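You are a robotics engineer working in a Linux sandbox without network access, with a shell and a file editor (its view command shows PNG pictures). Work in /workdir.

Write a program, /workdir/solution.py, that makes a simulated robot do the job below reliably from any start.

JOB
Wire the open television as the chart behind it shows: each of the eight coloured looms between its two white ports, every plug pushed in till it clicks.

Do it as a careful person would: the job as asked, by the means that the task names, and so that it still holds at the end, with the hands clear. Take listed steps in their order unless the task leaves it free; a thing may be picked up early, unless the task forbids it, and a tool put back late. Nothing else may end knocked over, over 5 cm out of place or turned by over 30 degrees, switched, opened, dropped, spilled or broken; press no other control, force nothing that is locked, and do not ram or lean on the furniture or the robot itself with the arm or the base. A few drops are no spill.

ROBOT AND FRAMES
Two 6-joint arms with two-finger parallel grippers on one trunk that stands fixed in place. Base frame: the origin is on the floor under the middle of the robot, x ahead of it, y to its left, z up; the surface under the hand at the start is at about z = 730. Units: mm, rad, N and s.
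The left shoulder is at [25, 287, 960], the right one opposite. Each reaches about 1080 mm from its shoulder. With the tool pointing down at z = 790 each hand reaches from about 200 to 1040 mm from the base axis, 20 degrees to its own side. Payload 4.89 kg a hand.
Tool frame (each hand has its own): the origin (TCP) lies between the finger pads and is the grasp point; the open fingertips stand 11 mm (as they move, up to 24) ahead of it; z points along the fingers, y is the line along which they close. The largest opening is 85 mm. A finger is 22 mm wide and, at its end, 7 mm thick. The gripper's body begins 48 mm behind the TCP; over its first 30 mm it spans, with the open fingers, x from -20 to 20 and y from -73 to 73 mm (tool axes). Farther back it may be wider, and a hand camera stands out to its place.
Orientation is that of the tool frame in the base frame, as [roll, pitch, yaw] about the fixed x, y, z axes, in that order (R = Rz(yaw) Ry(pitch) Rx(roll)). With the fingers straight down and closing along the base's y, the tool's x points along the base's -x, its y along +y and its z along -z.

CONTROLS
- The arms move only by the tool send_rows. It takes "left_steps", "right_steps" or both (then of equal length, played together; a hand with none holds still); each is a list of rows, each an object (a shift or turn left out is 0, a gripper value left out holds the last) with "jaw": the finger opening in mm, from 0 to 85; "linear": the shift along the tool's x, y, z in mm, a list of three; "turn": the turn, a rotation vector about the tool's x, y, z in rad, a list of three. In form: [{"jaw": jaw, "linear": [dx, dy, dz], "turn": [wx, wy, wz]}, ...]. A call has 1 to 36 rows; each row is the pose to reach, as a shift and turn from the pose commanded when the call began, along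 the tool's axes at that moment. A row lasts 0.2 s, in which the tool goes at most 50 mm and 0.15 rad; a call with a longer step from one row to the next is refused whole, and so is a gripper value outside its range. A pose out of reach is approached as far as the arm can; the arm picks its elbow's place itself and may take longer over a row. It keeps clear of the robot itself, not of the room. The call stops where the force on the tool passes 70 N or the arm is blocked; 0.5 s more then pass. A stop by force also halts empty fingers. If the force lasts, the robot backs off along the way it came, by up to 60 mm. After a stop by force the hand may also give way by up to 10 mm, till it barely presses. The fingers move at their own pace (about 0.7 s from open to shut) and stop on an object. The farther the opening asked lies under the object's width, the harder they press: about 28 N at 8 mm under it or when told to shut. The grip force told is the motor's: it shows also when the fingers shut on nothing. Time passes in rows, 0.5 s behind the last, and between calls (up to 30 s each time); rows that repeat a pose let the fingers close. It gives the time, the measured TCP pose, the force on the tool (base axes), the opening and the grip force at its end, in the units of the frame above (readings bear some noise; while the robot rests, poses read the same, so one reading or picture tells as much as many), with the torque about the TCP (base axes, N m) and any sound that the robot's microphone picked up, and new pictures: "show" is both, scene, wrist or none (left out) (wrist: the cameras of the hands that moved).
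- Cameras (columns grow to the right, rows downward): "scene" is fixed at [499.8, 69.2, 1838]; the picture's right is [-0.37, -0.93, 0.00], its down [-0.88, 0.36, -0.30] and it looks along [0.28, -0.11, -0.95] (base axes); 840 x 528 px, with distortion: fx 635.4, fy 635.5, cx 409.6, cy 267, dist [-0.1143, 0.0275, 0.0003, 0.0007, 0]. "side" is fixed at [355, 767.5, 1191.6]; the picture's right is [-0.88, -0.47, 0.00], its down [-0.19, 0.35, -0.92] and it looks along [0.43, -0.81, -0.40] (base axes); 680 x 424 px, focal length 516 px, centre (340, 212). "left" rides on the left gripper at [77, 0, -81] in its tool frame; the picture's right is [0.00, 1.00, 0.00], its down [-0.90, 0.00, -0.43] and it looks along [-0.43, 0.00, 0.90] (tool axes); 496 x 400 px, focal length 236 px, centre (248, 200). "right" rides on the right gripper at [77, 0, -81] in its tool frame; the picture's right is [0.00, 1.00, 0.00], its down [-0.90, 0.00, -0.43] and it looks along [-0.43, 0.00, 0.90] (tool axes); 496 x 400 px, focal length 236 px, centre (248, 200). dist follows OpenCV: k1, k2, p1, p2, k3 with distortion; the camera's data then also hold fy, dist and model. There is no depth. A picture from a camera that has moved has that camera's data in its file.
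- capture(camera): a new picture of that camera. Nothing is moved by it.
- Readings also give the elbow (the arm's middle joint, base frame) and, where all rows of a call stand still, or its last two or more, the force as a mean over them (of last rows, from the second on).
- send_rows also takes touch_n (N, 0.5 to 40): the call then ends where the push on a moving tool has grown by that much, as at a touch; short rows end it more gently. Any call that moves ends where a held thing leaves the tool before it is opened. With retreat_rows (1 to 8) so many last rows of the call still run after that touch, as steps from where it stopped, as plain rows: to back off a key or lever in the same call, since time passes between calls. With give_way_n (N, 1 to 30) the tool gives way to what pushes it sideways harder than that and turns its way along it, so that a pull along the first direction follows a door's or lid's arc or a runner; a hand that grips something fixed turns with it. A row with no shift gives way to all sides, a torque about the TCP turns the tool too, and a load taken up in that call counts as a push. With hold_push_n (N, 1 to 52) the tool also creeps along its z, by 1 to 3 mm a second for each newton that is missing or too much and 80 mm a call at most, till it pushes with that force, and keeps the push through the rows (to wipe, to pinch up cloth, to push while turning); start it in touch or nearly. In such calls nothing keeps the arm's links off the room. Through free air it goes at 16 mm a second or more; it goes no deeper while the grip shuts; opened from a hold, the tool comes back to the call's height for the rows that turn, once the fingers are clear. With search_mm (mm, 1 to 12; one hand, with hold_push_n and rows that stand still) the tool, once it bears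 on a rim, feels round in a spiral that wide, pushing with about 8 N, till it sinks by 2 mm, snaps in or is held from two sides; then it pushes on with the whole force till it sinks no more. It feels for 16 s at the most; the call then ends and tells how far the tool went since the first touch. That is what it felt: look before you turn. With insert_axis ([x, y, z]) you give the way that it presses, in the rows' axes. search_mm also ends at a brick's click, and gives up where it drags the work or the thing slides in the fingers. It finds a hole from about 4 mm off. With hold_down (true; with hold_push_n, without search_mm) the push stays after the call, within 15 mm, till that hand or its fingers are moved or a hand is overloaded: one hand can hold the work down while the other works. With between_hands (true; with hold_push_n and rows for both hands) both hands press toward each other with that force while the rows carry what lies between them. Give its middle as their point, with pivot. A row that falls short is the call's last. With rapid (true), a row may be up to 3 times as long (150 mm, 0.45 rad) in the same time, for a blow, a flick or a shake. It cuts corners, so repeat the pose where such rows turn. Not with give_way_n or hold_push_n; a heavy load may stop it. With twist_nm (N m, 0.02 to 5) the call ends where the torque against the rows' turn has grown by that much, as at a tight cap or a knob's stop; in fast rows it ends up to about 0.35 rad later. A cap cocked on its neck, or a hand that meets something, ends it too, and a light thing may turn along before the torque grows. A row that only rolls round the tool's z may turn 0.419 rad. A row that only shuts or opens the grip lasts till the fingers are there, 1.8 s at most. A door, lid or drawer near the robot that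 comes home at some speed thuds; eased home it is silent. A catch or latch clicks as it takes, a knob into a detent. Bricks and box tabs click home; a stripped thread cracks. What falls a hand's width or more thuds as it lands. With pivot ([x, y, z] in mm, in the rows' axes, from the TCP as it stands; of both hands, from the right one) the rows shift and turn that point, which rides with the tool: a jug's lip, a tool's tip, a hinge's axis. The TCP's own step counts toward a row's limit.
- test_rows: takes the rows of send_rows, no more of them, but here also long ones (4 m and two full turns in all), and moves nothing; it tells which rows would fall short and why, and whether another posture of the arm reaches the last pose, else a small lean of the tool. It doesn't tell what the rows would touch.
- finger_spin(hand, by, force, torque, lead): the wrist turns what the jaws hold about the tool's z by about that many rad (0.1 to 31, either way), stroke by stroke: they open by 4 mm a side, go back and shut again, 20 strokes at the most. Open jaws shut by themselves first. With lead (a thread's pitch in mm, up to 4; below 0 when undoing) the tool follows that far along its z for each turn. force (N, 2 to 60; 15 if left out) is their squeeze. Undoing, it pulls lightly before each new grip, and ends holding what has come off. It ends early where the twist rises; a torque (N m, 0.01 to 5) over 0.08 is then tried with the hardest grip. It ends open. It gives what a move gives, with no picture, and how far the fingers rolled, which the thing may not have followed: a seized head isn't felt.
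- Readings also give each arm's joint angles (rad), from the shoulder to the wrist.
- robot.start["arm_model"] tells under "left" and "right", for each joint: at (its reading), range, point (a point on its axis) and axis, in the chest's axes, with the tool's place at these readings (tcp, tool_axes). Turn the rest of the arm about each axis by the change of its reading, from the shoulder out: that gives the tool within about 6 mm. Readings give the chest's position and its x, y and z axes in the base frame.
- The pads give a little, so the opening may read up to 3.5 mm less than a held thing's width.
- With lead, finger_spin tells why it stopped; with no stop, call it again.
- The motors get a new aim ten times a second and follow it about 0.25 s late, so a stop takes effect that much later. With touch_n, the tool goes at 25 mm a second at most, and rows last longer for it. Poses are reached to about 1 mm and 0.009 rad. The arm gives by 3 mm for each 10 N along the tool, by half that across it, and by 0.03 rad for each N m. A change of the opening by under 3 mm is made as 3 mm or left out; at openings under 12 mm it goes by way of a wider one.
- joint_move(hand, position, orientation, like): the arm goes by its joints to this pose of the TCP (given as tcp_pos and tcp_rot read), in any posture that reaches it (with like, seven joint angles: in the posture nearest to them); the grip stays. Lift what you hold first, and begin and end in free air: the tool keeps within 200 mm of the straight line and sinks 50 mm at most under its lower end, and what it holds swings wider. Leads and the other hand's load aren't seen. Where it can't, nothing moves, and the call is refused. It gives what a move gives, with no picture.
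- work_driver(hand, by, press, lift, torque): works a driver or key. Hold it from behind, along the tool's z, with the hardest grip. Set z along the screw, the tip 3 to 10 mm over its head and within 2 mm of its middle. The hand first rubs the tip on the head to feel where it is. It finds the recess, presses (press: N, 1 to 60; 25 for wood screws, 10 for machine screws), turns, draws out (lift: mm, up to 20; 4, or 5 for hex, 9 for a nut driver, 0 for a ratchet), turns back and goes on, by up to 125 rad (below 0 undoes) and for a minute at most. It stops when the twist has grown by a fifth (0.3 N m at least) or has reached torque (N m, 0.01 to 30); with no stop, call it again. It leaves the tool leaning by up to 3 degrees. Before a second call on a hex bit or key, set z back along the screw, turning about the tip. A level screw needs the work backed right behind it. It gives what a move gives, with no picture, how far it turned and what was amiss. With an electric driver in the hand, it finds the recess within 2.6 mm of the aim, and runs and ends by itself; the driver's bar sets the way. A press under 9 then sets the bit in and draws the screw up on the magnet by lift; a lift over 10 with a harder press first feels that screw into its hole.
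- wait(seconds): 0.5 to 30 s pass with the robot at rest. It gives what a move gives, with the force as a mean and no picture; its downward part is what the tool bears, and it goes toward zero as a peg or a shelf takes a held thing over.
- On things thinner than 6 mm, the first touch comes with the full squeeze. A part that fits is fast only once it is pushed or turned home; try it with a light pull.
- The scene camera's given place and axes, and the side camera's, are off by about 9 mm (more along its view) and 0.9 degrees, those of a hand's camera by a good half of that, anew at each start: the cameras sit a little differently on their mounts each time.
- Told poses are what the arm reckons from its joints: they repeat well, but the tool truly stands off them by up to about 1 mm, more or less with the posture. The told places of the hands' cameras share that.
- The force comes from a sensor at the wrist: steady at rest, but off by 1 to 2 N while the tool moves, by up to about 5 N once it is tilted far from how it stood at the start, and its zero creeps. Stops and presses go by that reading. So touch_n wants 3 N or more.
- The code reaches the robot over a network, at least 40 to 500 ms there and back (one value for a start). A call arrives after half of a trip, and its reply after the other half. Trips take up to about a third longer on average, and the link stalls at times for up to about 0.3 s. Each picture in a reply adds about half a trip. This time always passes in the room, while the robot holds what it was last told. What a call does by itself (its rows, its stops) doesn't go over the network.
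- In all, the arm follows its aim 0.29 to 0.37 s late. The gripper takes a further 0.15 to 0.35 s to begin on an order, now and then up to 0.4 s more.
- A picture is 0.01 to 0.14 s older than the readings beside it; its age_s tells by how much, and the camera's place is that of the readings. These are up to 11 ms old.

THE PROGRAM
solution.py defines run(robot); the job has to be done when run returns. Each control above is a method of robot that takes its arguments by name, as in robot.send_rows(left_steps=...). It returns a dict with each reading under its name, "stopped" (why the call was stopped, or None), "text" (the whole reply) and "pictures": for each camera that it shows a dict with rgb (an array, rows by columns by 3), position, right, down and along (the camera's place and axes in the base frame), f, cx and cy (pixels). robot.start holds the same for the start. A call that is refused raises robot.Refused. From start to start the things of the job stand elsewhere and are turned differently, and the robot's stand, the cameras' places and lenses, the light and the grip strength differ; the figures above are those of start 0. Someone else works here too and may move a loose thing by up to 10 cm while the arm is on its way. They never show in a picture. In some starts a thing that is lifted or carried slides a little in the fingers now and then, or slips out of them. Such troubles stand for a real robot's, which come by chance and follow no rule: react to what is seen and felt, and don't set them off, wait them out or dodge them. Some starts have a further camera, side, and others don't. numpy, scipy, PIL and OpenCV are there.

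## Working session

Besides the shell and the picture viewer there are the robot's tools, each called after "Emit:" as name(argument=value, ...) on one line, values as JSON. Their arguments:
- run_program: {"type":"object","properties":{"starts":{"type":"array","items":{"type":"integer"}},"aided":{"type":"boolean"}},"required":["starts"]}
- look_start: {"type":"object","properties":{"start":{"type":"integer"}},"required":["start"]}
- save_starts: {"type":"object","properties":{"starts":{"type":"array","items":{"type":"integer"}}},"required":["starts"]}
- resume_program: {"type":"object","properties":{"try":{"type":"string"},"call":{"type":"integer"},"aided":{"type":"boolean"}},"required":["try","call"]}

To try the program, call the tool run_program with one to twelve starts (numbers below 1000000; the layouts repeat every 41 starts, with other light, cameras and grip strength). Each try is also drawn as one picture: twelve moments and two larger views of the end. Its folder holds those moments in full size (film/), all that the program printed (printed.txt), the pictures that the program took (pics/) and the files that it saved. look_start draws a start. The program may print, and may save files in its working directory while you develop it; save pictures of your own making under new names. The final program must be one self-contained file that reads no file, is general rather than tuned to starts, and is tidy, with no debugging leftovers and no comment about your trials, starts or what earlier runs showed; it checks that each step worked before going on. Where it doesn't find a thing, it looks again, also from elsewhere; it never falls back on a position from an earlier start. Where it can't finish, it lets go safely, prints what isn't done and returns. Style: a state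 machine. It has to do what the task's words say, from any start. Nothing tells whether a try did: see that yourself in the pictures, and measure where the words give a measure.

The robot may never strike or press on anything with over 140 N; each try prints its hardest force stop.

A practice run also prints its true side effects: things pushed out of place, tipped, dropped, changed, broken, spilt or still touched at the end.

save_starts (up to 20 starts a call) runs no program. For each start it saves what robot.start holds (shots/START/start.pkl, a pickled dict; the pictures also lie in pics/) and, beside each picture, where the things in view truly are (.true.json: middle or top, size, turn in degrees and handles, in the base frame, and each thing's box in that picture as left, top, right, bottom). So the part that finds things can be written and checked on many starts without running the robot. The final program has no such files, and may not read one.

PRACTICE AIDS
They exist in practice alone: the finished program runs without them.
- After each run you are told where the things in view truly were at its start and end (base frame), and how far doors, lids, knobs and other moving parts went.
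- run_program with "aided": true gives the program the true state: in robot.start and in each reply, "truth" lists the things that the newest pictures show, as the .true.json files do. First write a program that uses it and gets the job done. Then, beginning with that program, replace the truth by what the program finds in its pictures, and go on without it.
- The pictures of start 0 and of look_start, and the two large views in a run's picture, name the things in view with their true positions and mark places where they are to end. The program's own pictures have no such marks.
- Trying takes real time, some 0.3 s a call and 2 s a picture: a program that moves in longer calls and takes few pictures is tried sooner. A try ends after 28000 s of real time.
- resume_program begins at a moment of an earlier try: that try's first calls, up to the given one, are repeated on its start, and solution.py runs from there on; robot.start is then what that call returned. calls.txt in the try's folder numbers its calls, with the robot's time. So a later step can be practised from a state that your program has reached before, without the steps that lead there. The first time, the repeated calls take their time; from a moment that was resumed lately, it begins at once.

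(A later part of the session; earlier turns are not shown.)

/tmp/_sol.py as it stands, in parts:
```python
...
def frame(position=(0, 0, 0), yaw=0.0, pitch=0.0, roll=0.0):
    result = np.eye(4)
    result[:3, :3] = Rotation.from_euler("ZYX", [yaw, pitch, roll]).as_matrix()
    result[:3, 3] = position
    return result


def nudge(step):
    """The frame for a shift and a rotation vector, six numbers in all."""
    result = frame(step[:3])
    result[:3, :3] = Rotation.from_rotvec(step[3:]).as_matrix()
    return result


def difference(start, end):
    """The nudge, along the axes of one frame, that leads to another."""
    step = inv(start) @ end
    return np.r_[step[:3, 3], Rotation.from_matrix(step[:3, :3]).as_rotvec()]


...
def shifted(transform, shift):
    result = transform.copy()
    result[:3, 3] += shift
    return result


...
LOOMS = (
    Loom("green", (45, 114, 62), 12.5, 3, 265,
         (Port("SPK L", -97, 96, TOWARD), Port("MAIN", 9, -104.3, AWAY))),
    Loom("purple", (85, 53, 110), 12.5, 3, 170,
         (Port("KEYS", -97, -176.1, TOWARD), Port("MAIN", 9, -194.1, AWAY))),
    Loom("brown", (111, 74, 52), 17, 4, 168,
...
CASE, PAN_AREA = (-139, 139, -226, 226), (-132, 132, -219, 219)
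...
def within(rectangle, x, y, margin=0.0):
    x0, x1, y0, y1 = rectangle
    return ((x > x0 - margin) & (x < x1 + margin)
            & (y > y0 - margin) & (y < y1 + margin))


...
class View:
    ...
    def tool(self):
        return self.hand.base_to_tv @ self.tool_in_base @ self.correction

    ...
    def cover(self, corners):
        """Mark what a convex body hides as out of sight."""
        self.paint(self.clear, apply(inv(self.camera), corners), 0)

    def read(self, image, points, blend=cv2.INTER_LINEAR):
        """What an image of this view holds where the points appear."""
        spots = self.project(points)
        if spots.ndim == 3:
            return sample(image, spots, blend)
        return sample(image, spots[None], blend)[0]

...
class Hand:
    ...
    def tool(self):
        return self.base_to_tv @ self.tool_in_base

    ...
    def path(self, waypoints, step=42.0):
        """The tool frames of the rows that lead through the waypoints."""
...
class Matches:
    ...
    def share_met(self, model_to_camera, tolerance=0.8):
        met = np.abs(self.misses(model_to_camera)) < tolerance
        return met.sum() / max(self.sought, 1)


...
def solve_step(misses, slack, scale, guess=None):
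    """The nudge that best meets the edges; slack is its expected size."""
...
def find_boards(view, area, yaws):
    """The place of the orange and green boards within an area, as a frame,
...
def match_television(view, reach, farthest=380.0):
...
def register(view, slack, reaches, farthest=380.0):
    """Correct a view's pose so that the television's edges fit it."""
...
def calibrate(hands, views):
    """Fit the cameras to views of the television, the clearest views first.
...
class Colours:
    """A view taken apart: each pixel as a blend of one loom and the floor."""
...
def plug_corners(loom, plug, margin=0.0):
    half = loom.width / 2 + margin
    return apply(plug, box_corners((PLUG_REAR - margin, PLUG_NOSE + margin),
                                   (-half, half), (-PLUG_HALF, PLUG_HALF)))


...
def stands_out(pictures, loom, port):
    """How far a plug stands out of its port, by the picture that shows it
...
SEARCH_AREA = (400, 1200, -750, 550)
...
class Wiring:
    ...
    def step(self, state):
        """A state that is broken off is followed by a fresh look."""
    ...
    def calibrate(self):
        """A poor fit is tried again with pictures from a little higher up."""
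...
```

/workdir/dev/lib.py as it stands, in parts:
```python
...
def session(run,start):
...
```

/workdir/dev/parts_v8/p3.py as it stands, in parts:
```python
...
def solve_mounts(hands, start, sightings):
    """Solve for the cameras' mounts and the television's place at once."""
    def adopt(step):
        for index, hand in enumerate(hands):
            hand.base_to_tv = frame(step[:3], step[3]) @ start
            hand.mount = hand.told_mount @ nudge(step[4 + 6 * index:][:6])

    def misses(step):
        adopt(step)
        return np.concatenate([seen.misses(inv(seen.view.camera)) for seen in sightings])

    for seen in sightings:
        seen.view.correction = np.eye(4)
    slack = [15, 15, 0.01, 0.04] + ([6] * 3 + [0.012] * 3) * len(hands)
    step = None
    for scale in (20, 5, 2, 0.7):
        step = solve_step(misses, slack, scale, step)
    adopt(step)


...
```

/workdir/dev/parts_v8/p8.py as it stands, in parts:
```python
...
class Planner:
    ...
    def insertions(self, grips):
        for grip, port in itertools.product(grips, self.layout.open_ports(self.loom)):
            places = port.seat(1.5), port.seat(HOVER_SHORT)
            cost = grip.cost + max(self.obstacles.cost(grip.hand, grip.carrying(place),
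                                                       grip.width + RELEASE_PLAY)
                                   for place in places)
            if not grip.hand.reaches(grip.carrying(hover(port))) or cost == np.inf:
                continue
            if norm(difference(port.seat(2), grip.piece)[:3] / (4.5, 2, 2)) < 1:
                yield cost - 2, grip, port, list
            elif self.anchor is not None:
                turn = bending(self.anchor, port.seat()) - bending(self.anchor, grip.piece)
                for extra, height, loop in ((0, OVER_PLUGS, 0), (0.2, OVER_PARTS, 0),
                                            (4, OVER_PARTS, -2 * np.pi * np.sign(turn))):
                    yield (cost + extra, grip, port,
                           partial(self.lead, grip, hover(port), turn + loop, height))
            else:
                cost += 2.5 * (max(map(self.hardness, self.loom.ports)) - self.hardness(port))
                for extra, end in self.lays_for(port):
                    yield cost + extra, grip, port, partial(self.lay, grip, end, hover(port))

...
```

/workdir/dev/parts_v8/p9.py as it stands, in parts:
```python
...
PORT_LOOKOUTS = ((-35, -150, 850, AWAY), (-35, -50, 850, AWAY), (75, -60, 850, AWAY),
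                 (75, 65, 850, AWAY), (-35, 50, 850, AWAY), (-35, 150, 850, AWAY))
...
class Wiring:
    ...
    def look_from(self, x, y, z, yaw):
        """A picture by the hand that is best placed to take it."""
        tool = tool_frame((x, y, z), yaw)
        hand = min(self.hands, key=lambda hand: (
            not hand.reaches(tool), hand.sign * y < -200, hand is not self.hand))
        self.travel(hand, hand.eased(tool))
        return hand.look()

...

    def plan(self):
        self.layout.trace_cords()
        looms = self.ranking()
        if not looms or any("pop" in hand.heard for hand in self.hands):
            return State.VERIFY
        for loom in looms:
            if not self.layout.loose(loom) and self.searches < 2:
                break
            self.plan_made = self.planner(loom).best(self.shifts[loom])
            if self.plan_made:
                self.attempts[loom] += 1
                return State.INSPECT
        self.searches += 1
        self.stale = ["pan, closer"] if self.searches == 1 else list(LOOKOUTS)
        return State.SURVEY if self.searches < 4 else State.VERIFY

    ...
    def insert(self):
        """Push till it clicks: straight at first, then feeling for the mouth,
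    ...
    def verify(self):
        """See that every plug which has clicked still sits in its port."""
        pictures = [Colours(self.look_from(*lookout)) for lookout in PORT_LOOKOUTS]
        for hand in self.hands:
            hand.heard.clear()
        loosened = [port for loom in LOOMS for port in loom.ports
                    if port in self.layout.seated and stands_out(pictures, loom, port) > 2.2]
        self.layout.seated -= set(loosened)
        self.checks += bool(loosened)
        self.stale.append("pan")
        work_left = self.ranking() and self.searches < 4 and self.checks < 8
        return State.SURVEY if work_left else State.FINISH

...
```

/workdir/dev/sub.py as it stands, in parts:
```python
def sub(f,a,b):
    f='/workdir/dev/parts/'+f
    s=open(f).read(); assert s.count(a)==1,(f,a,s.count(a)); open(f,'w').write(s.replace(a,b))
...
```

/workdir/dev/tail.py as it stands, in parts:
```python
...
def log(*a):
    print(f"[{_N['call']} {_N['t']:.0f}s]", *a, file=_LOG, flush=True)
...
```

View /workdir/v/vs.png

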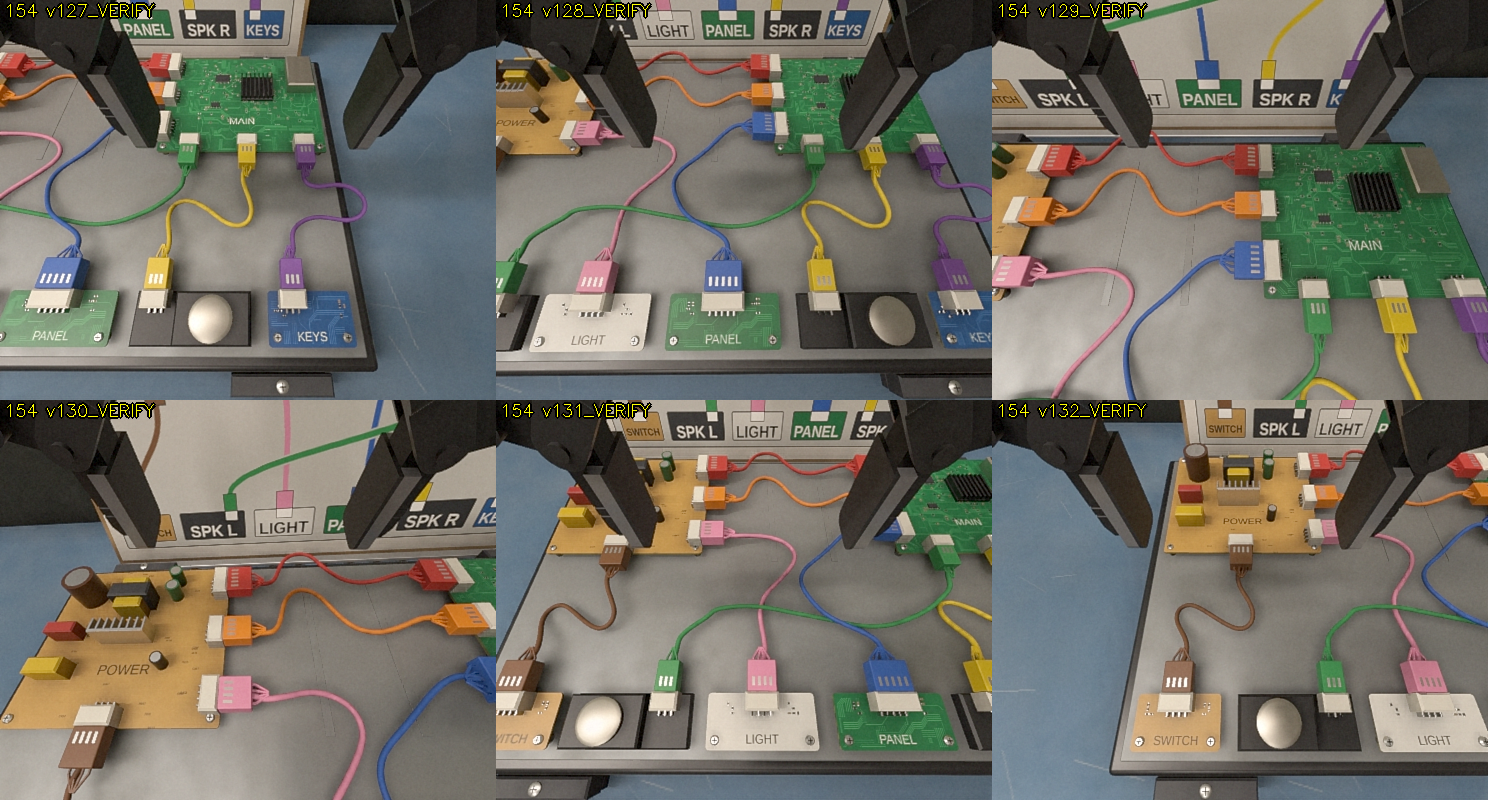

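```bash
cd /workdir/dev; cat > armoff.py <<'EOF'
import os; os.environ['OMP_NUM_THREADS']='1'; os.environ['OPENBLAS_NUM_THREADS']='1'
import lib
from lib import *
import re
from multiprocessing import Pool
cv2.setNumThreads(1)
def make(sl):
    def solve(hands,start,sightings):
        def adopt(step):
            for hand, own in zip(hands, step[4:].reshape(2,-1)):
                hand.base_to_tv = nudge(own[6:]) @ frame(step[:3], step[3]) @ start if 0 else frame((0,0,770))@nudge(own[6:])@frame((0,0,-770))@frame(step[:3],step[3])@start
                hand.mount = hand.told_mount @ nudge(own[:6])
        def misses(step):
            adopt(step); return np.concatenate([seen.misses(inv(seen.view.camera)) for seen in sightings])
        for seen in sightings: seen.view.correction=np.eye(4)
        slack=[15,15,0.01,0.04]+([6]*3+[0.012]*3+sl)*2; step=None
        for scale in (20,5,2,0.7): step=solve_step(misses,slack,scale,step)
        adopt(step)
    return solve
V={'old':None,'t':make([1,1,1,1e-6,1e-6,1e-6]),'txy':make([1,1,1e-4,1e-6,1e-6,1e-6]),'tr':make([1,1,1,.002,.002,.002])}
def covered(v,seats):
    for loom,seat in seats: v.cover(plug_corners(loom,shifted(seat,-7*seat[:3,0]),1))
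    return v
ALL=[(l,p.seat()) for l in LOOMS for p in l.ports]
def one(a):
    run,st=a; d=f'/workdir/runs/{run:03d}_start{st}'; R={}
    names={int(os.path.basename(f)[1:4]):os.path.basename(f)[5:-4] for f in glob.glob(d+'/v*.pkl')}
    cal=sorted(n for n in names if names[n]=='CALIBRATE')[-10:]
    ver=sorted(n for n in names if names[n]=='VERIFY')[:6]
    ins=sorted(n for n in names if names[n]=='INSPECT')
    first=re.search(r'VERIFY (\d+)',open(d+'/log.txt').read())
    for k,solve in V.items():
        H,view=session(run,st); hands=list(H.values())
        # the told mount is the same in all starts
        views=[view(n) for n in cal]; start=hands[0].base_to_tv
        if solve:
            for _ in range(2): solve(hands,start,[register(v,[3]*3+[0.01]*3,(3,2,1.5,1.5)) for v in views])
        share=[np.mean([match_television(v,1.5).share_met(inv(v.camera)) for v in views if v.hand is h]) for h in hands]
        err=[]
        for n in ins:
            v=view(n)
            if not within(CASE,*v.tool[:2,3]): continue
            m=match_television(covered(v,ALL),1.5,230)
            if m.sought>30: err.append(m.share_met(inv(v.camera)))
        outs={}
        if first and first.group(1)=='16' and k in ('old','t'):
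            for reg in (0,1):
                P=[]
                for n in ver:
                    v=view(n)
                    if reg:
                        c=covered(view(n),ALL); register(c,[1.5]*3+[0.003]*3,(3,2,1.5,1.5),260); v.correction=c.correction
                    P.append(Colours(v))
                outs[reg]=[stands_out(P,l,p) for l in LOOMS for p in l.ports]
        R[k]=dict(share=share,err=err,outs=outs,off=[(h.base_to_tv@inv(start)@[0,0,770,1])[:3]-(0,0,770) for h in hands])
    return a,R
if __name__=='__main__':
    A=[(int(os.path.basename(d)[:3]),int(d.split('start')[1])) for r in ('026','030','031') for d in sorted(glob.glob(f'/workdir/runs/{r}_*'))]
    with Pool(2) as p: R=dict(p.map(one,A))
    pickle.dump(R,open('/tmp/armoff.pk','wb'))
    for k in V:
        S=np.array([r[k]['share'] for r in R.values()]); E=[np.mean(r[k]['err']) for r in R.values()]
        print(k,'share',S.mean().round(3),np.sort(S.min(1))[:4].round(2),'inspect',np.mean(E).round(3),np.sort(E)[:4].round(2))
        for reg in (0,1):
            O=np.array([r[k]['outs'][reg] for r in R.values() if r[k]['outs']])
            if len(O): f=np.isfinite(O); print('   reg',reg,O.shape,'inf',(~f).sum(),'mean',O[f].mean().round(2),'sd',O[f].std().round(2),'top',np.sort(O[f])[-6:].round(1),'low',np.sort(O[f])[:3].round(1))
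    print({k:(np.round(v['share'],2),np.round(v['off'],1).tolist()) for k,v in R[(31,154)].items()})
EOF
time python armoff.py
```

```text
old share 0.835 [0.62 0.67 0.7  0.72] inspect 0.744 [0.41 0.41 0.47 0.52]
   reg 0 (33, 16) inf 0 mean 0.11 sd 0.52 top [1.4 1.5 1.8 2.  2.4 3.1] low [-2.4 -2.2 -1.5]
   reg 1 (33, 16) inf 0 mean 0.1 sd 0.29 top [0.7 0.8 0.9 1.4 1.5 2.3] low [-1.1 -0.9 -0.9]
t share 0.858 [0.74 0.78 0.79 0.79] inspect 0.808 [0.64 0.68 0.69 0.69]
   reg 0 (33, 16) inf 0 mean 0.1 sd 0.38 top [1.1 1.1 1.2 1.2 1.3 1.5] low [-1.1 -1.  -0.9]
   reg 1 (33, 16) inf 0 mean 0.1 sd 0.26 top [0.7 0.7 0.7 0.9 1.4 1.5] low [-0.8 -0.8 -0.8]
txy share 0.856 [0.75 0.79 0.79 0.79] inspect 0.804 [0.66 0.69 0.69 0.69]
tr share 0.86 [0.75 0.78 0.78 0.79] inspect 0.775 [0.59 0.61 0.62 0.65]
{'old': (array([0.87, 0.62]), [[-0.0, 0.0, 0.0], [-0.0, 0.0, 0.0]]), 't': (array([0.9 , 0.82]), [[-0.1, 0.4, 0.9], [0.0, -1.4, -0.6]]), 'txy': (array([0.89, 0.83]), [[-0.2, 0.4, 0.0], [0.1, -1.4, 0.0]]), 'tr': (array([0.91, 0.83]), [[0.3, 0.4, 1.1], [0.8, -1.5, 0.1]])}
real	2m10.287s
user	3m54.848s
sys	0m3.375s
```

```bash
cd /workdir/dev; cat > /tmp/ed3.py <<'EOF'
import sys; sys.path.insert(0,'/workdir/dev')
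from sub import *
sub('p3.py','''    """Solve for the cameras' mounts and the television's place at once."""
    def adopt(step):
        for index, hand in enumerate(hands):
            hand.base_to_tv = frame(step[:3], step[3]) @ start
            hand.mount = hand.told_mount @ nudge(step[4 + 6 * index:][:6])
''','''    """Solve for the cameras' mounts and the television's place at once.
    Each arm may stand a little off the place that it reckons."""
    def adopt(step):
        for hand, own in zip(hands, step[3:].reshape(len(hands), -1)):
            hand.base_to_tv = frame((*(step[:2] + own[:2]), 0), step[2]) @ start
            hand.mount = hand.told_mount @ nudge(own[2:])
''')
sub('p3.py','''    slack = [15, 15, 0.01, 0.04] + ([6] * 3 + [0.012] * 3) * len(hands)''','''    slack = [15, 15, 0.04] + ([1, 1] + [6] * 3 + [0.012] * 3) * len(hands)''')
sub('p9.py','''        """See that every plug which has clicked still sits in its port."""
        pictures = [Colours(self.look_from(*lookout)) for lookout in PORT_LOOKOUTS]
        for hand in self.hands:
            hand.heard.clear()
        loosened = [port for loom in LOOMS for port in loom.ports
                    if port in self.layout.seated and stands_out(pictures, loom, port) > 2.2]
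''','''        """See that every plug which has clicked still sits in its port.  The
        look is stricter once one was heard to come out."""
        pictures = [Colours(self.look_from(*lookout)) for lookout in PORT_LOOKOUTS]
        limit = 2.2 if self.heard_a_pop() else 4.5
        for hand in self.hands:
            hand.heard.clear()
        loosened = [port for loom in LOOMS for port in loom.ports
                    if port in self.layout.seated and stands_out(pictures, loom, port) > limit]
''')
sub('p9.py','''        if not looms or any("pop" in hand.heard for hand in self.hands):''','''        if not looms or self.heard_a_pop():''')
sub('p9.py','''    def plan(self):
''','''    def heard_a_pop(self):
        return any("pop" in hand.heard for hand in self.hands)

    def plan(self):
''')
EOF
python /tmp/ed3.py
F='s/  */ /g;s/\[ /[/g'
for a in "138 37 170" "161 37 150"; do set -- $a; echo == $1; grep -E 'plan |!!|measured' ../runs/031_start$1/log.txt | sed -e "$F" | awk -F'[][ ]' -v a=$2 -v b=$3 '$2>=a && $2<=b' | cut -c1-170; done; ./lg.sh 31 138 100 136 200 | grep -v -e ' view ' | grep -v -E '\] (SURVEY|PLAN|INSPECT|GRASP|CARRY|ALIGN|INSERT|RELEASE|PUT_DOWN) ' | cut -c1-170
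```

```text
== 138
[37 70s] plan red l ends [24. 239.8 735. ][-174.5 0. 0. ] tool[-84. -0. 0.] jaw34 b0.00 gc1.9 -> [7. 270. -174.] lay-174 c7.0
[41 77s] measured ('[24.4 240.4 736.8][-174.3 -0.6 -8.1]', 1.47, 'TRUE d[-0.3 -0.7 -1.8] yaw186.0 tilt90')
[41 77s] plan red l ends [24.4 240.4 736.8][-174.3 0. 0. ] tool[-84. -0. 0.] jaw34 b0.00 gc1.9 -> [7. 271. -174.] lay-174 c7.1
[47 96s] !! 47:GRASP>SURVEY(red)
[55 115s] plan red l ends [14.3 238.8 735. ][-174.9 0. 0. ] tool[-85. -0. 0.] jaw34 b0.00 gc3.1 -> [-3. 269. -175.] lay-175 c8.3
[59 121s] measured ('[14.1 239. 734.8][-176.3 -5. 3.1]', 1.57, 'TRUE d[0.9 0.8 0.2] yaw186.0 tilt90')
[59 121s] plan red l ends [14.1 239. 734.8][-176.3 0. 0. ] tool[-86. -0. 0.] jaw34 b0.00 gc3.1 -> [-3. 270. -176.] lay-176 c8.2
[64 140s] !! 64:shift(red)
[74 161s] plan red l plug [-3.7 269.5 735. ][-177.2 -0. 0. ] tool[-177. 0. 0.] jaw35 b0.47 gc0.5 -> [-60. 30. 90.] lay90 c5.6
[78 169s] measured ('[-3.2 269.4 735.8][-176.8 0.6 0.1]', 1.79, 'TRUE d[-0.8 0.3 -0.8] yaw183.0 tilt90')
[78 169s] plan red l plug [-3.2 269.4 735.8][-176.8 0.6 0. ] tool[-177. -1. 0.] jaw35 b0.54 gc0.4 -> [-60. 30. 90.] lay90 c5.5
[87 206s] !! 87:shift(red)
[97 228s] plan red r plug [-56. -155.3 765. ][-86. -0. 0.] tool[94. -41. 0.] jaw35 b0.34 gc2.3 -> POWER lay30 c2.6
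[102 241s] measured ('[-56.2 -155. 763.8][-86. -0.7 0.3]', 1.78, 'TRUE d[0.8 -1.4 1.2] yaw-86.0 tilt90')
[102 241s] plan red r plug [-56.2 -155. 763.8][-86. -0.7 0. ] tool[94. -42. 0.] jaw35 b0.29 gc2.5 -> POWER lay30 c2.8
[118 302s] !! 118:INSERT>ALIGN(red)
[126 333s] !! 126:INSERT>ALIGN(red)
[133 367s] !! 133:INSERT>PUT_DOWN(red)
[139 379s] plan red r plug [96.6 48.1 765. ][60.8 0. 0. ] tool[61. -0. -6.] jaw35 b0.54 gc0.3 -> MAIN lay-34 c4.8
[143 385s] measured ('[95.8 48.4 765.9][55.8 9.9 -0.3]', 1.74, 'TRUE d[1.5 -0.6 0.1] yaw56.0 tilt80')
[143 385s] plan red r plug [95.8 48.4 765.9][55.8 9.9 0. ] tool[57. -0. -6.] jaw35 b0.60 gc0.6 -> [-60. 30. 90.] lay90 c7.6
[151 414s] !! 151:shift(red)
[155 420s] plan red r plug [-59.2 32. 765. ][90.6 0. 0. ] tool[-89. -41. 0.] jaw35 b0.34 gc2.3 -> POWER lay30 c2.6
[159 429s] measured ('[-59.5 30.3 764.7][90.3 10. -0.8]', 1.87, 'TRUE d[-0.1 0.3 1.3] yaw90.0 tilt80')
[159 429s] plan red r plug [-59.5 30.3 764.7][90.3 10. 0. ] tool[90. 20. -0.] jaw35 b0.40 gc1.9 -> POWER lay30 c2.2
== 161
[37 86s] plan red l cord [-89.5 255.9 732. ][-174.2 0. 0. ] tool[-174. -0. 0.] jaw13 b0.00 gc0.7 -> [-89. 291. -174.] lay-174 c5.9
[41 96s] plan red l cord [-91. 256. 732.][-170.6 0. 0. ] tool[-171. -0. 0.] jaw13 b0.00 gc0.7 -> [-91. 291. -171.] lay-171 c5.9
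[46 112s] !! 46:shift(red)
[57 140s] plan red r plug [-149.4 290.1 735. ][175.6 -0. 0. ] tool[176. -19. 0.] jaw35 b0.52 gc0.6 -> MAIN lay-34 c4.6
[63 155s] measured ('[-148.2 290.6 735. ][175. 1. 0.1]', 1.84, 'TRUE d[-0.4 -0.6 0. ] yaw175.0 tilt90')
[63 155s] plan red r plug [-148.2 290.6 735. ][175. 1. 0.] tool[175. -20. 0.] jaw35 b0.52 gc0.6 -> MAIN lay-34 c4.6
[85 226s] plan red l plug [-18.6 52.2 765. ][160.3 0. 0. ] tool[-20. 0. -0.] jaw35 b0.70 gc0.0 -> [-20. 17. 126.] lay160 c10.8
[89 236s] measured ('[-18.8 52.8 766.2][158.7 0.8 -0.3]', 1.83, 'TRUE d[0. 0.1 -1.2] yaw159.0 tilt90')
[89 236s] plan red l plug [-18.8 52.8 766.2][158.7 0.8 0. ] tool[-21. 1. -0.] jaw35 b0.78 gc0.0 -> [-20. 18. 124.] lay159 c10.8
[95 254s] !! 95:shift(red)
[100 267s] plan red l plug [-31.6 23.3 765. ][156.4 -0. 0. ] tool[-24. -0. -0.] jaw35 b0.70 gc0.0 -> [-33. -12. 122.] lay156 c12.7
[105 282s] measured ('[-31.8 23.6 766.1][155.6 2.7 1.1]', 1.8, 'TRUE d[0.1 -0.7 -1.1] yaw156.0 tilt89')
[105 282s] plan red l plug [-31.8 23.6 766.1][155.6 2.7 0. ] tool[-24. 3. 0.] jaw35 b0.78 gc0.0 -> [-33. -11. 121.] lay156 c12.7
[111 300s] !! 111:shift(red)
[116 313s] plan red l plug [-41.2 -11.1 765. ][162.1 -0. 0. ] tool[-18. -0. 0.] jaw35 b0.70 gc0.0 -> [-23. 19. 128.] lay162 c14.7
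[121 328s] measured ('[-41.2 -10.6 766.5][161.8 8.8 1. ]', 1.75, 'TRUE d[-0.6 -0.5 -1.5] yaw162.0 tilt88')
[121 328s] plan red l plug [-41.2 -10.6 766.5][161.8 8.8 0. ] tool[-18. 9. -0.] jaw35 b0.78 gc0.0 -> [-23. 20. 127.] lay162 c14.7
[127 345s] !! 127:shift(red)
[132 358s] plan red l plug [-30.5 27.3 765. ][142.8 0. 0. ] tool[143. -39. 0.] jaw35 b0.40 gc3.0 -> POWER lay143 c3.0
[137 373s] measured ('[-30.6 27.4 765.2][142.8 3.5 0.2]', 1.78, 'TRUE d[-0.2 -0.5 -0.2] yaw142.0 tilt88')
[137 373s] plan red l plug [-30.6 27.4 765.2][142.8 3.5 0. ] tool[143. -42. 0.] jaw35 b0.44 gc2.8 -> POWER lay143 c2.8
[102 241s] measured ('[-56.2 -155. 763.8][-86. -0.7 0.3]', 1.78, 'TRUE d[0.8 -1.4 1.2] yaw-86.0 tilt90')
[102 241s] plan red r plug [-56.2 -155. 763.8][-86. -0.7 0.] tool[94. -42. 0.] jaw35 b0.29 gc2.5 -> POWER lay30 c2.8
[103 246s] r 12 [-57.9 -138.1 825.9] [93.9 -41.9 -0.3] F [-1.3 0.2 -1.6] jaw 35.3 
[104 248s] r 3 touch6 [-56.9 -138.4 796.8] [93.8 -41.9 -0.3] F [-2.1 0.4 -1.2] jaw 35.3 
[105 250s] r 2 touch4 [-57.6 -138.8 786.3] [94.3 -41.9 0.4] F [-1.7 0.7 -1.2] jaw 35.3 
[106 252s] r 4 [-57.6 -138.8 786.3] [94.3 -41.9 0.4] F [-1.7 0.7 -0.8] jaw 22.1 
[107 252s] held 0.5 [0.19 -0.25 -0.21 0.08 -0.2 -0.08] 0.82 TRUE d[0.4 -1.1 1.4] yaw-86.0 tilt90
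[107 252s] held 3 [1.86 -0.24 -2.33 0.56 -4.49 0.01] 0.41 TRUE d[0.6 -3.4 3.6] yaw-86.0 tilt90
[107 252s] held 3 [0.62 -0.18 -1.74 1.73 -4.48 -0.13] 0.77 TRUE d[0.3 -0.7 2.9] yaw-86.0 tilt90
[107 252s] held 3 [2.7 -0.29 -1.18 0.87 6.61 -0.33] 0.51 TRUE d[0. 5.4 2.3] yaw-86.0 tilt90
[108 255s] r 11 [-59.1 -20.7 946.6] [93.9 -41.4 -0.2] F [-1.3 0.3 -1.9] jaw 22.1 
[109 263s] r 33 [-44.4 -68.1 998.4] [-66.6 -41. -0.3] F [-0.2 -1.9 0.] jaw 22.1 
[110 266s] r 13 [-43.9 -30.2 999.3] [-150.4 -41.2 -0.4] F [-0. 0.4 -0.6] jaw 22.1 
[111 281s] r 28 touch9 [106.4 51. 810.1] [-89.6 -40.7 0.2] F [-0.4 -0.9 -0.1] jaw 22.1 
[112 281s] held 0.5 [-0.21 0.08 -0.28 0.08 -0.01 1.16] 0.75 TRUE d[-0.3 1. 2.] yaw91.0 tilt89
[112 281s] held 3 [1.44 0.15 -2.86 0.91 0.19 0.71] 0.3 TRUE d[-0.2 3.4 4.5] yaw91.0 tilt89
[112 281s] held 3 [0.12 0.18 -1.97 0.83 -1.89 1.17] 0.79 TRUE d[-0.2 0.7 3.7] yaw91.0 tilt89
[112 281s] held 3 [2.4 0.15 -3.07 -0.34 13.25 0.95] 0.3 TRUE d[-0.2 -5.6 4.8] yaw91.0 tilt89
[112 281s] register [0.19 -0.51 0.06 0.09 -0.05 0.18] 49 0.67
[113 283s] r 2 touch6 [107.1 52.2 796.3] [-90.5 -41.1 0.7] F [-0.1 -0.9 0.1] jaw 22.1 
[114 284s] r 2 [106.5 54.9 796.1] [-91. -41. 0.] F [-0.3 -1.6 -0.7] jaw 22.1 
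[115 288s] r 27 touch22 [106.4 57.1 796.2] [-91.1 -40.7 0.1] F [-1.4 -3. -1.1] jaw 22.1 the force on the tool changed by as much as was as
[116 299s] r 3 hold_22 searc2.5 [106. 61. 796.5] [-91.9 -42. 0.7] F [-0.3 -2.3 -1.1] jaw 22.1 it sank and bears again, or is held from two sides ouch: [-0.6, 4.1, 0.6]
[117 301s] r 5 touch40 [107.3 51.6 796.] [-90.8 -41.1 0.1] F [-0.5 -1. -0.1] jaw 22.1 
[118 302s] r 2 touch20 [106.2 51.7 810.3] [-90.5 -41.2 0.6] F [0.2 -0.8 -0.7] jaw 22.1 
[118 302s] !! 118:INSERT>ALIGN(red)
[119 302s] held 0.5 [0.09 -0.59 -0.22 0.16 0.07 -0.08] 0.26 TRUE d[0.4 -1.1 1.5] yaw89.0 tilt83
[119 302s] held 3 [-0.57 -0.18 -1.79 1.94 4.5 -0.73] 0.33 TRUE d[0.8 3.6 3.1] yaw89.0 tilt83
[119 302s] held 3 [-1.37 -0.43 -3.91 0.55 2.39 -0.2] 0.64 TRUE d[0.6 0.4 5.2] yaw89.0 tilt83
[119 302s] held 3 [-0.51 -0.65 2.8 2.49 2.05 0.14] 0.23 TRUE d[0.4 -4.5 -1.5] yaw89.0 tilt83
[119 302s] register [0.43 -0.31 0.03 0.04 0. 0.15] 49 0.73
[120 304s] r 2 touch6 [106.9 52.8 798.2] [-90. -43.3 1.3] F [0. -1.2 0.4] jaw 22.1 
[121 305s] r 2 [106.4 54.8 797.3] [-90. -43.3 1.4] F [-0.4 -1.2 -0.1] jaw 22.1 
[122 311s] r 26 touch26 [106.9 63.5 797.9] [-89.9 -42.4 1.1] F [-7. -23.5 2.1] jaw 22.1 
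[123 328s] r 3 hold_26 searc4 [105.3 64.2 796.] [-87.3 -44.5 5.] F [-8.2 -11.4 2.5] jaw 22.5 uch: [-1.4, 0.7, -1.8]
[124 330s] r 6 touch40 [107.6 56.4 796.2] [-89.3 -43.8 2.1] F [0. -0.8 0.5] jaw 22.1 
[125 332s] r 3 touch40 [106.9 52. 798.] [-89.8 -43.2 1.4] F [0.1 -0.7 0.] jaw 22.1 
[126 333s] r 2 touch20 [107.2 51. 810.6] [-89.9 -43.7 1.2] F [-0.2 -1. 0.4] jaw 22.1 
[126 333s] !! 126:INSERT>ALIGN(red)
[127 333s] held 0.5 [0.16 -0.3 0. 0.09 -0.08 0.01] 0.18 TRUE d[0.5 -5.3 2.1] yaw90.0 tilt84
[127 333s] held 3 [-1.54 -0.18 -0.57 -0.08 5.51 -0.1] 0.77 TRUE d[0.7 0.4 2.7] yaw90.0 tilt84
[127 333s] held 3 [0.51 -0.2 0.5 1.95 -4.36 0.08] 0.18 TRUE d[0.6 -5.7 1.6] yaw90.0 tilt84
[127 333s] held 3 [2.11 -0.25 -1.33 0. -0.18 0.45] 0.13 TRUE d[0.6 -11.3 3.4] yaw90.0 tilt84
[127 333s] register [0.39 -0.34 0.05 -0.01 -0.05 0.13] 45 0.73
[128 335s] r 3 touch6 [106.2 55.4 797.] [-89.8 -49.1 1.4] F [-0.3 -1.2 0.3] jaw 22.1 
[129 336s] r 2 [106.4 58.8 796.9] [-89.2 -48.5 1.5] F [0. -1.4 0.5] jaw 22.1 
[130 342s] r 22 touch34 [107.8 70. 797.2] [-90.1 -48.3 0.8] F [-6.1 -24.1 1.] jaw 22.1 
[131 360s] r 3 hold_34 searc4 [102. 159.7 816.8] [-85.6 -57. 8.4] F [0.1 -1.5 0.1] jaw 22.1 ch: [-6.0, 89.9, 19.4]
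[132 362s] r 3 [101.9 159.7 846.2] [-85.6 -56.9 8.4] F [0. -1.5 -0.1] jaw 22.1 
[133 367s] r 7 touch20 [106.1 54.2 810.7] [-89.8 -49.3 1.3] F [-0.3 -0.8 0.7] jaw 22.1 
[133 367s] !! 133:INSERT>PUT_DOWN(red)
[134 369s] r 2 touch15 [93.3 33.1 821.1] [-89.6 -48.8 1.6] F [-0.3 -0.7 0.] jaw 22.1 
[135 371s] r 2 touch8 [93. 33.4 789.6] [-89.6 -48.8 1.5] F [-0.1 -1.1 0.3] jaw 22.1 
[136 373s] r 4 [93. 33.3 789.6] [-89.8 -49.3 1.4] F [0.2 -1.1 0.4] jaw 28.3 
```

```bash
cd /workdir/dev; python - <<'EOF'
from sub import *
sub('p8.py','cost += 2.5 * (max(map(self.hardness','cost += 4.0 * (max(map(self.hardness')
EOF
cat > calall.py <<'EOF'
import os; os.environ['OMP_NUM_THREADS']='1'; os.environ['OPENBLAS_NUM_THREADS']='1'
from lib import *
from multiprocessing import Pool
cv2.setNumThreads(1)
def one(a):
    run,st=a; H,view=session(run,st); hands=list(H.values()); d=f'/workdir/runs/{run:03d}_start{st}'
    old=hands[0].base_to_tv; mounts=[h.mount for h in hands]
    place,_=find_boards((lambda v:(setattr(v.hand,'base_to_tv',np.eye(4)),setattr(v.hand,'mount',v.hand.told_mount),v)[-1])(view(1)),SEARCH_AREA,np.radians(np.arange(-20,21,2)))
    for h in hands: h.base_to_tv=inv(place); h.mount=h.told_mount
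    s=calibrate(hands,[view(n) for n in range(2,12)])
    return a,round(s,2),[difference(old,h.base_to_tv)[:2].round(1).tolist() for h in hands],[float(norm(difference(m,h.mount)[:3]).round(1)) for h,m in zip(hands,mounts)]
if __name__=='__main__':
    A=[(int(os.path.basename(d)[:3]),int(d.split('start')[1])) for r in ('018','020','026','030','031') for d in sorted(glob.glob(f'/workdir/runs/{r}_*'))]
    with Pool(2) as p: R=p.map(one,A)
    for r in sorted(R,key=lambda r:r[1])[:8]: print(*r)
    print('mount change',sorted(max(r[3]) for r in R)[-5:], 'median share',np.median([r[1] for r in R]))
EOF
time python calall.py
```

```text
(20, 56) 0.72 [[0.1, -1.1], [-0.2, -3.0]] [0.7, 1.4]
(31, 134) 0.74 [[-0.0, -0.7], [-0.2, -0.5]] [0.1, 0.1]
(20, 46) 0.76 [[0.0, 0.6], [0.1, -0.6]] [0.3, 0.3]
(18, 63) 0.78 [[0.2, -1.1], [-0.4, -1.9]] [0.5, 0.3]
(31, 153) 0.78 [[0.1, -1.0], [-0.4, -1.9]] [0.4, 0.5]
(20, 48) 0.79 [[0.1, -1.9], [-0.5, -1.6]] [0.2, 0.4]
(26, 45) 0.79 [[0.2, -1.3], [-0.4, -2.1]] [0.4, 0.4]
(26, 59) 0.79 [[0.1, -0.5], [-0.2, -0.9]] [0.3, 0.2]
mount change [0.9, 1.0, 1.0, 1.0, 1.4] median share 0.82
real	1m45.658s
user	3m22.976s
sys	0m0.874s
```

```bash
cd /workdir/dev; ls; cat mk.sh; wc -l parts/p?.py; ls /workdir/runs | tail -20
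```

```text
H.npy
armoff.py
ba.py
base.py
c154.py
cal0.pkl
cal3.py
cal4.py
calall.py
calchk.py
calrep.py
calstat.py
caltest.py
calvis.py
e1.py
e2.py
e3.py
e4.py
e5.py
e6.py
e7.py
ev.py
first.py
foot.py
gaps.py
gaps2.py
gauge.py
he0.pkl
he1.pkl
heldcache.py
heldev.py
heldset.pkl
heldset.py
heldstat.py
ins.py
ins2.py
ins3.py
insev.py
insset.pkl
insset.py
landfit.py
layopt.py
lays.py
lg.sh
lib.py
meas.py
mk.sh
model.pkl
mos.py
outstat.py
parts
parts_v1
parts_v2
parts_v3
parts_v4
parts_v5
parts_v6
parts_v7
parts_v8
replan.py
sub.py
t1.py
t10.py
t11.py
t12.py
t13.py
t14.py
t15.py
t16.py
t17.py
t18.py
t19.py
t2.py
t20.py
t3.py
t4.py
t5.py
t6.py
t7.py
t8.py
t9.py
tail.py
trouble.py
tvs.npy
u.py
vs.py
vz.py
why.py
#!/bin/bash
# mk.sh [extra python lines]
cd /workdir; cat dev/parts/p?.py dev/tail.py > solution.py; [ -n "$1" ] && echo "$1" >> solution.py
python -c "import ast;ast.parse(open('solution.py').read())"
   102 parts/p0.py
   108 parts/p1.py
   261 parts/p2.py
   280 parts/p3.py
   105 parts/p4.py
   247 parts/p5.py
   132 parts/p6.py
   272 parts/p7.py
   321 parts/p8.py
   459 parts/p9.py
  2287 total
030_start83
030_start84
030_start87
030_start89
030_start91
030_start93
030_start96
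030_start97
031_start130
031_start132
031_start134
031_start135
031_start137
031_start138
031_start146
031_start149
031_start153
031_start154
031_start160
031_start161
```

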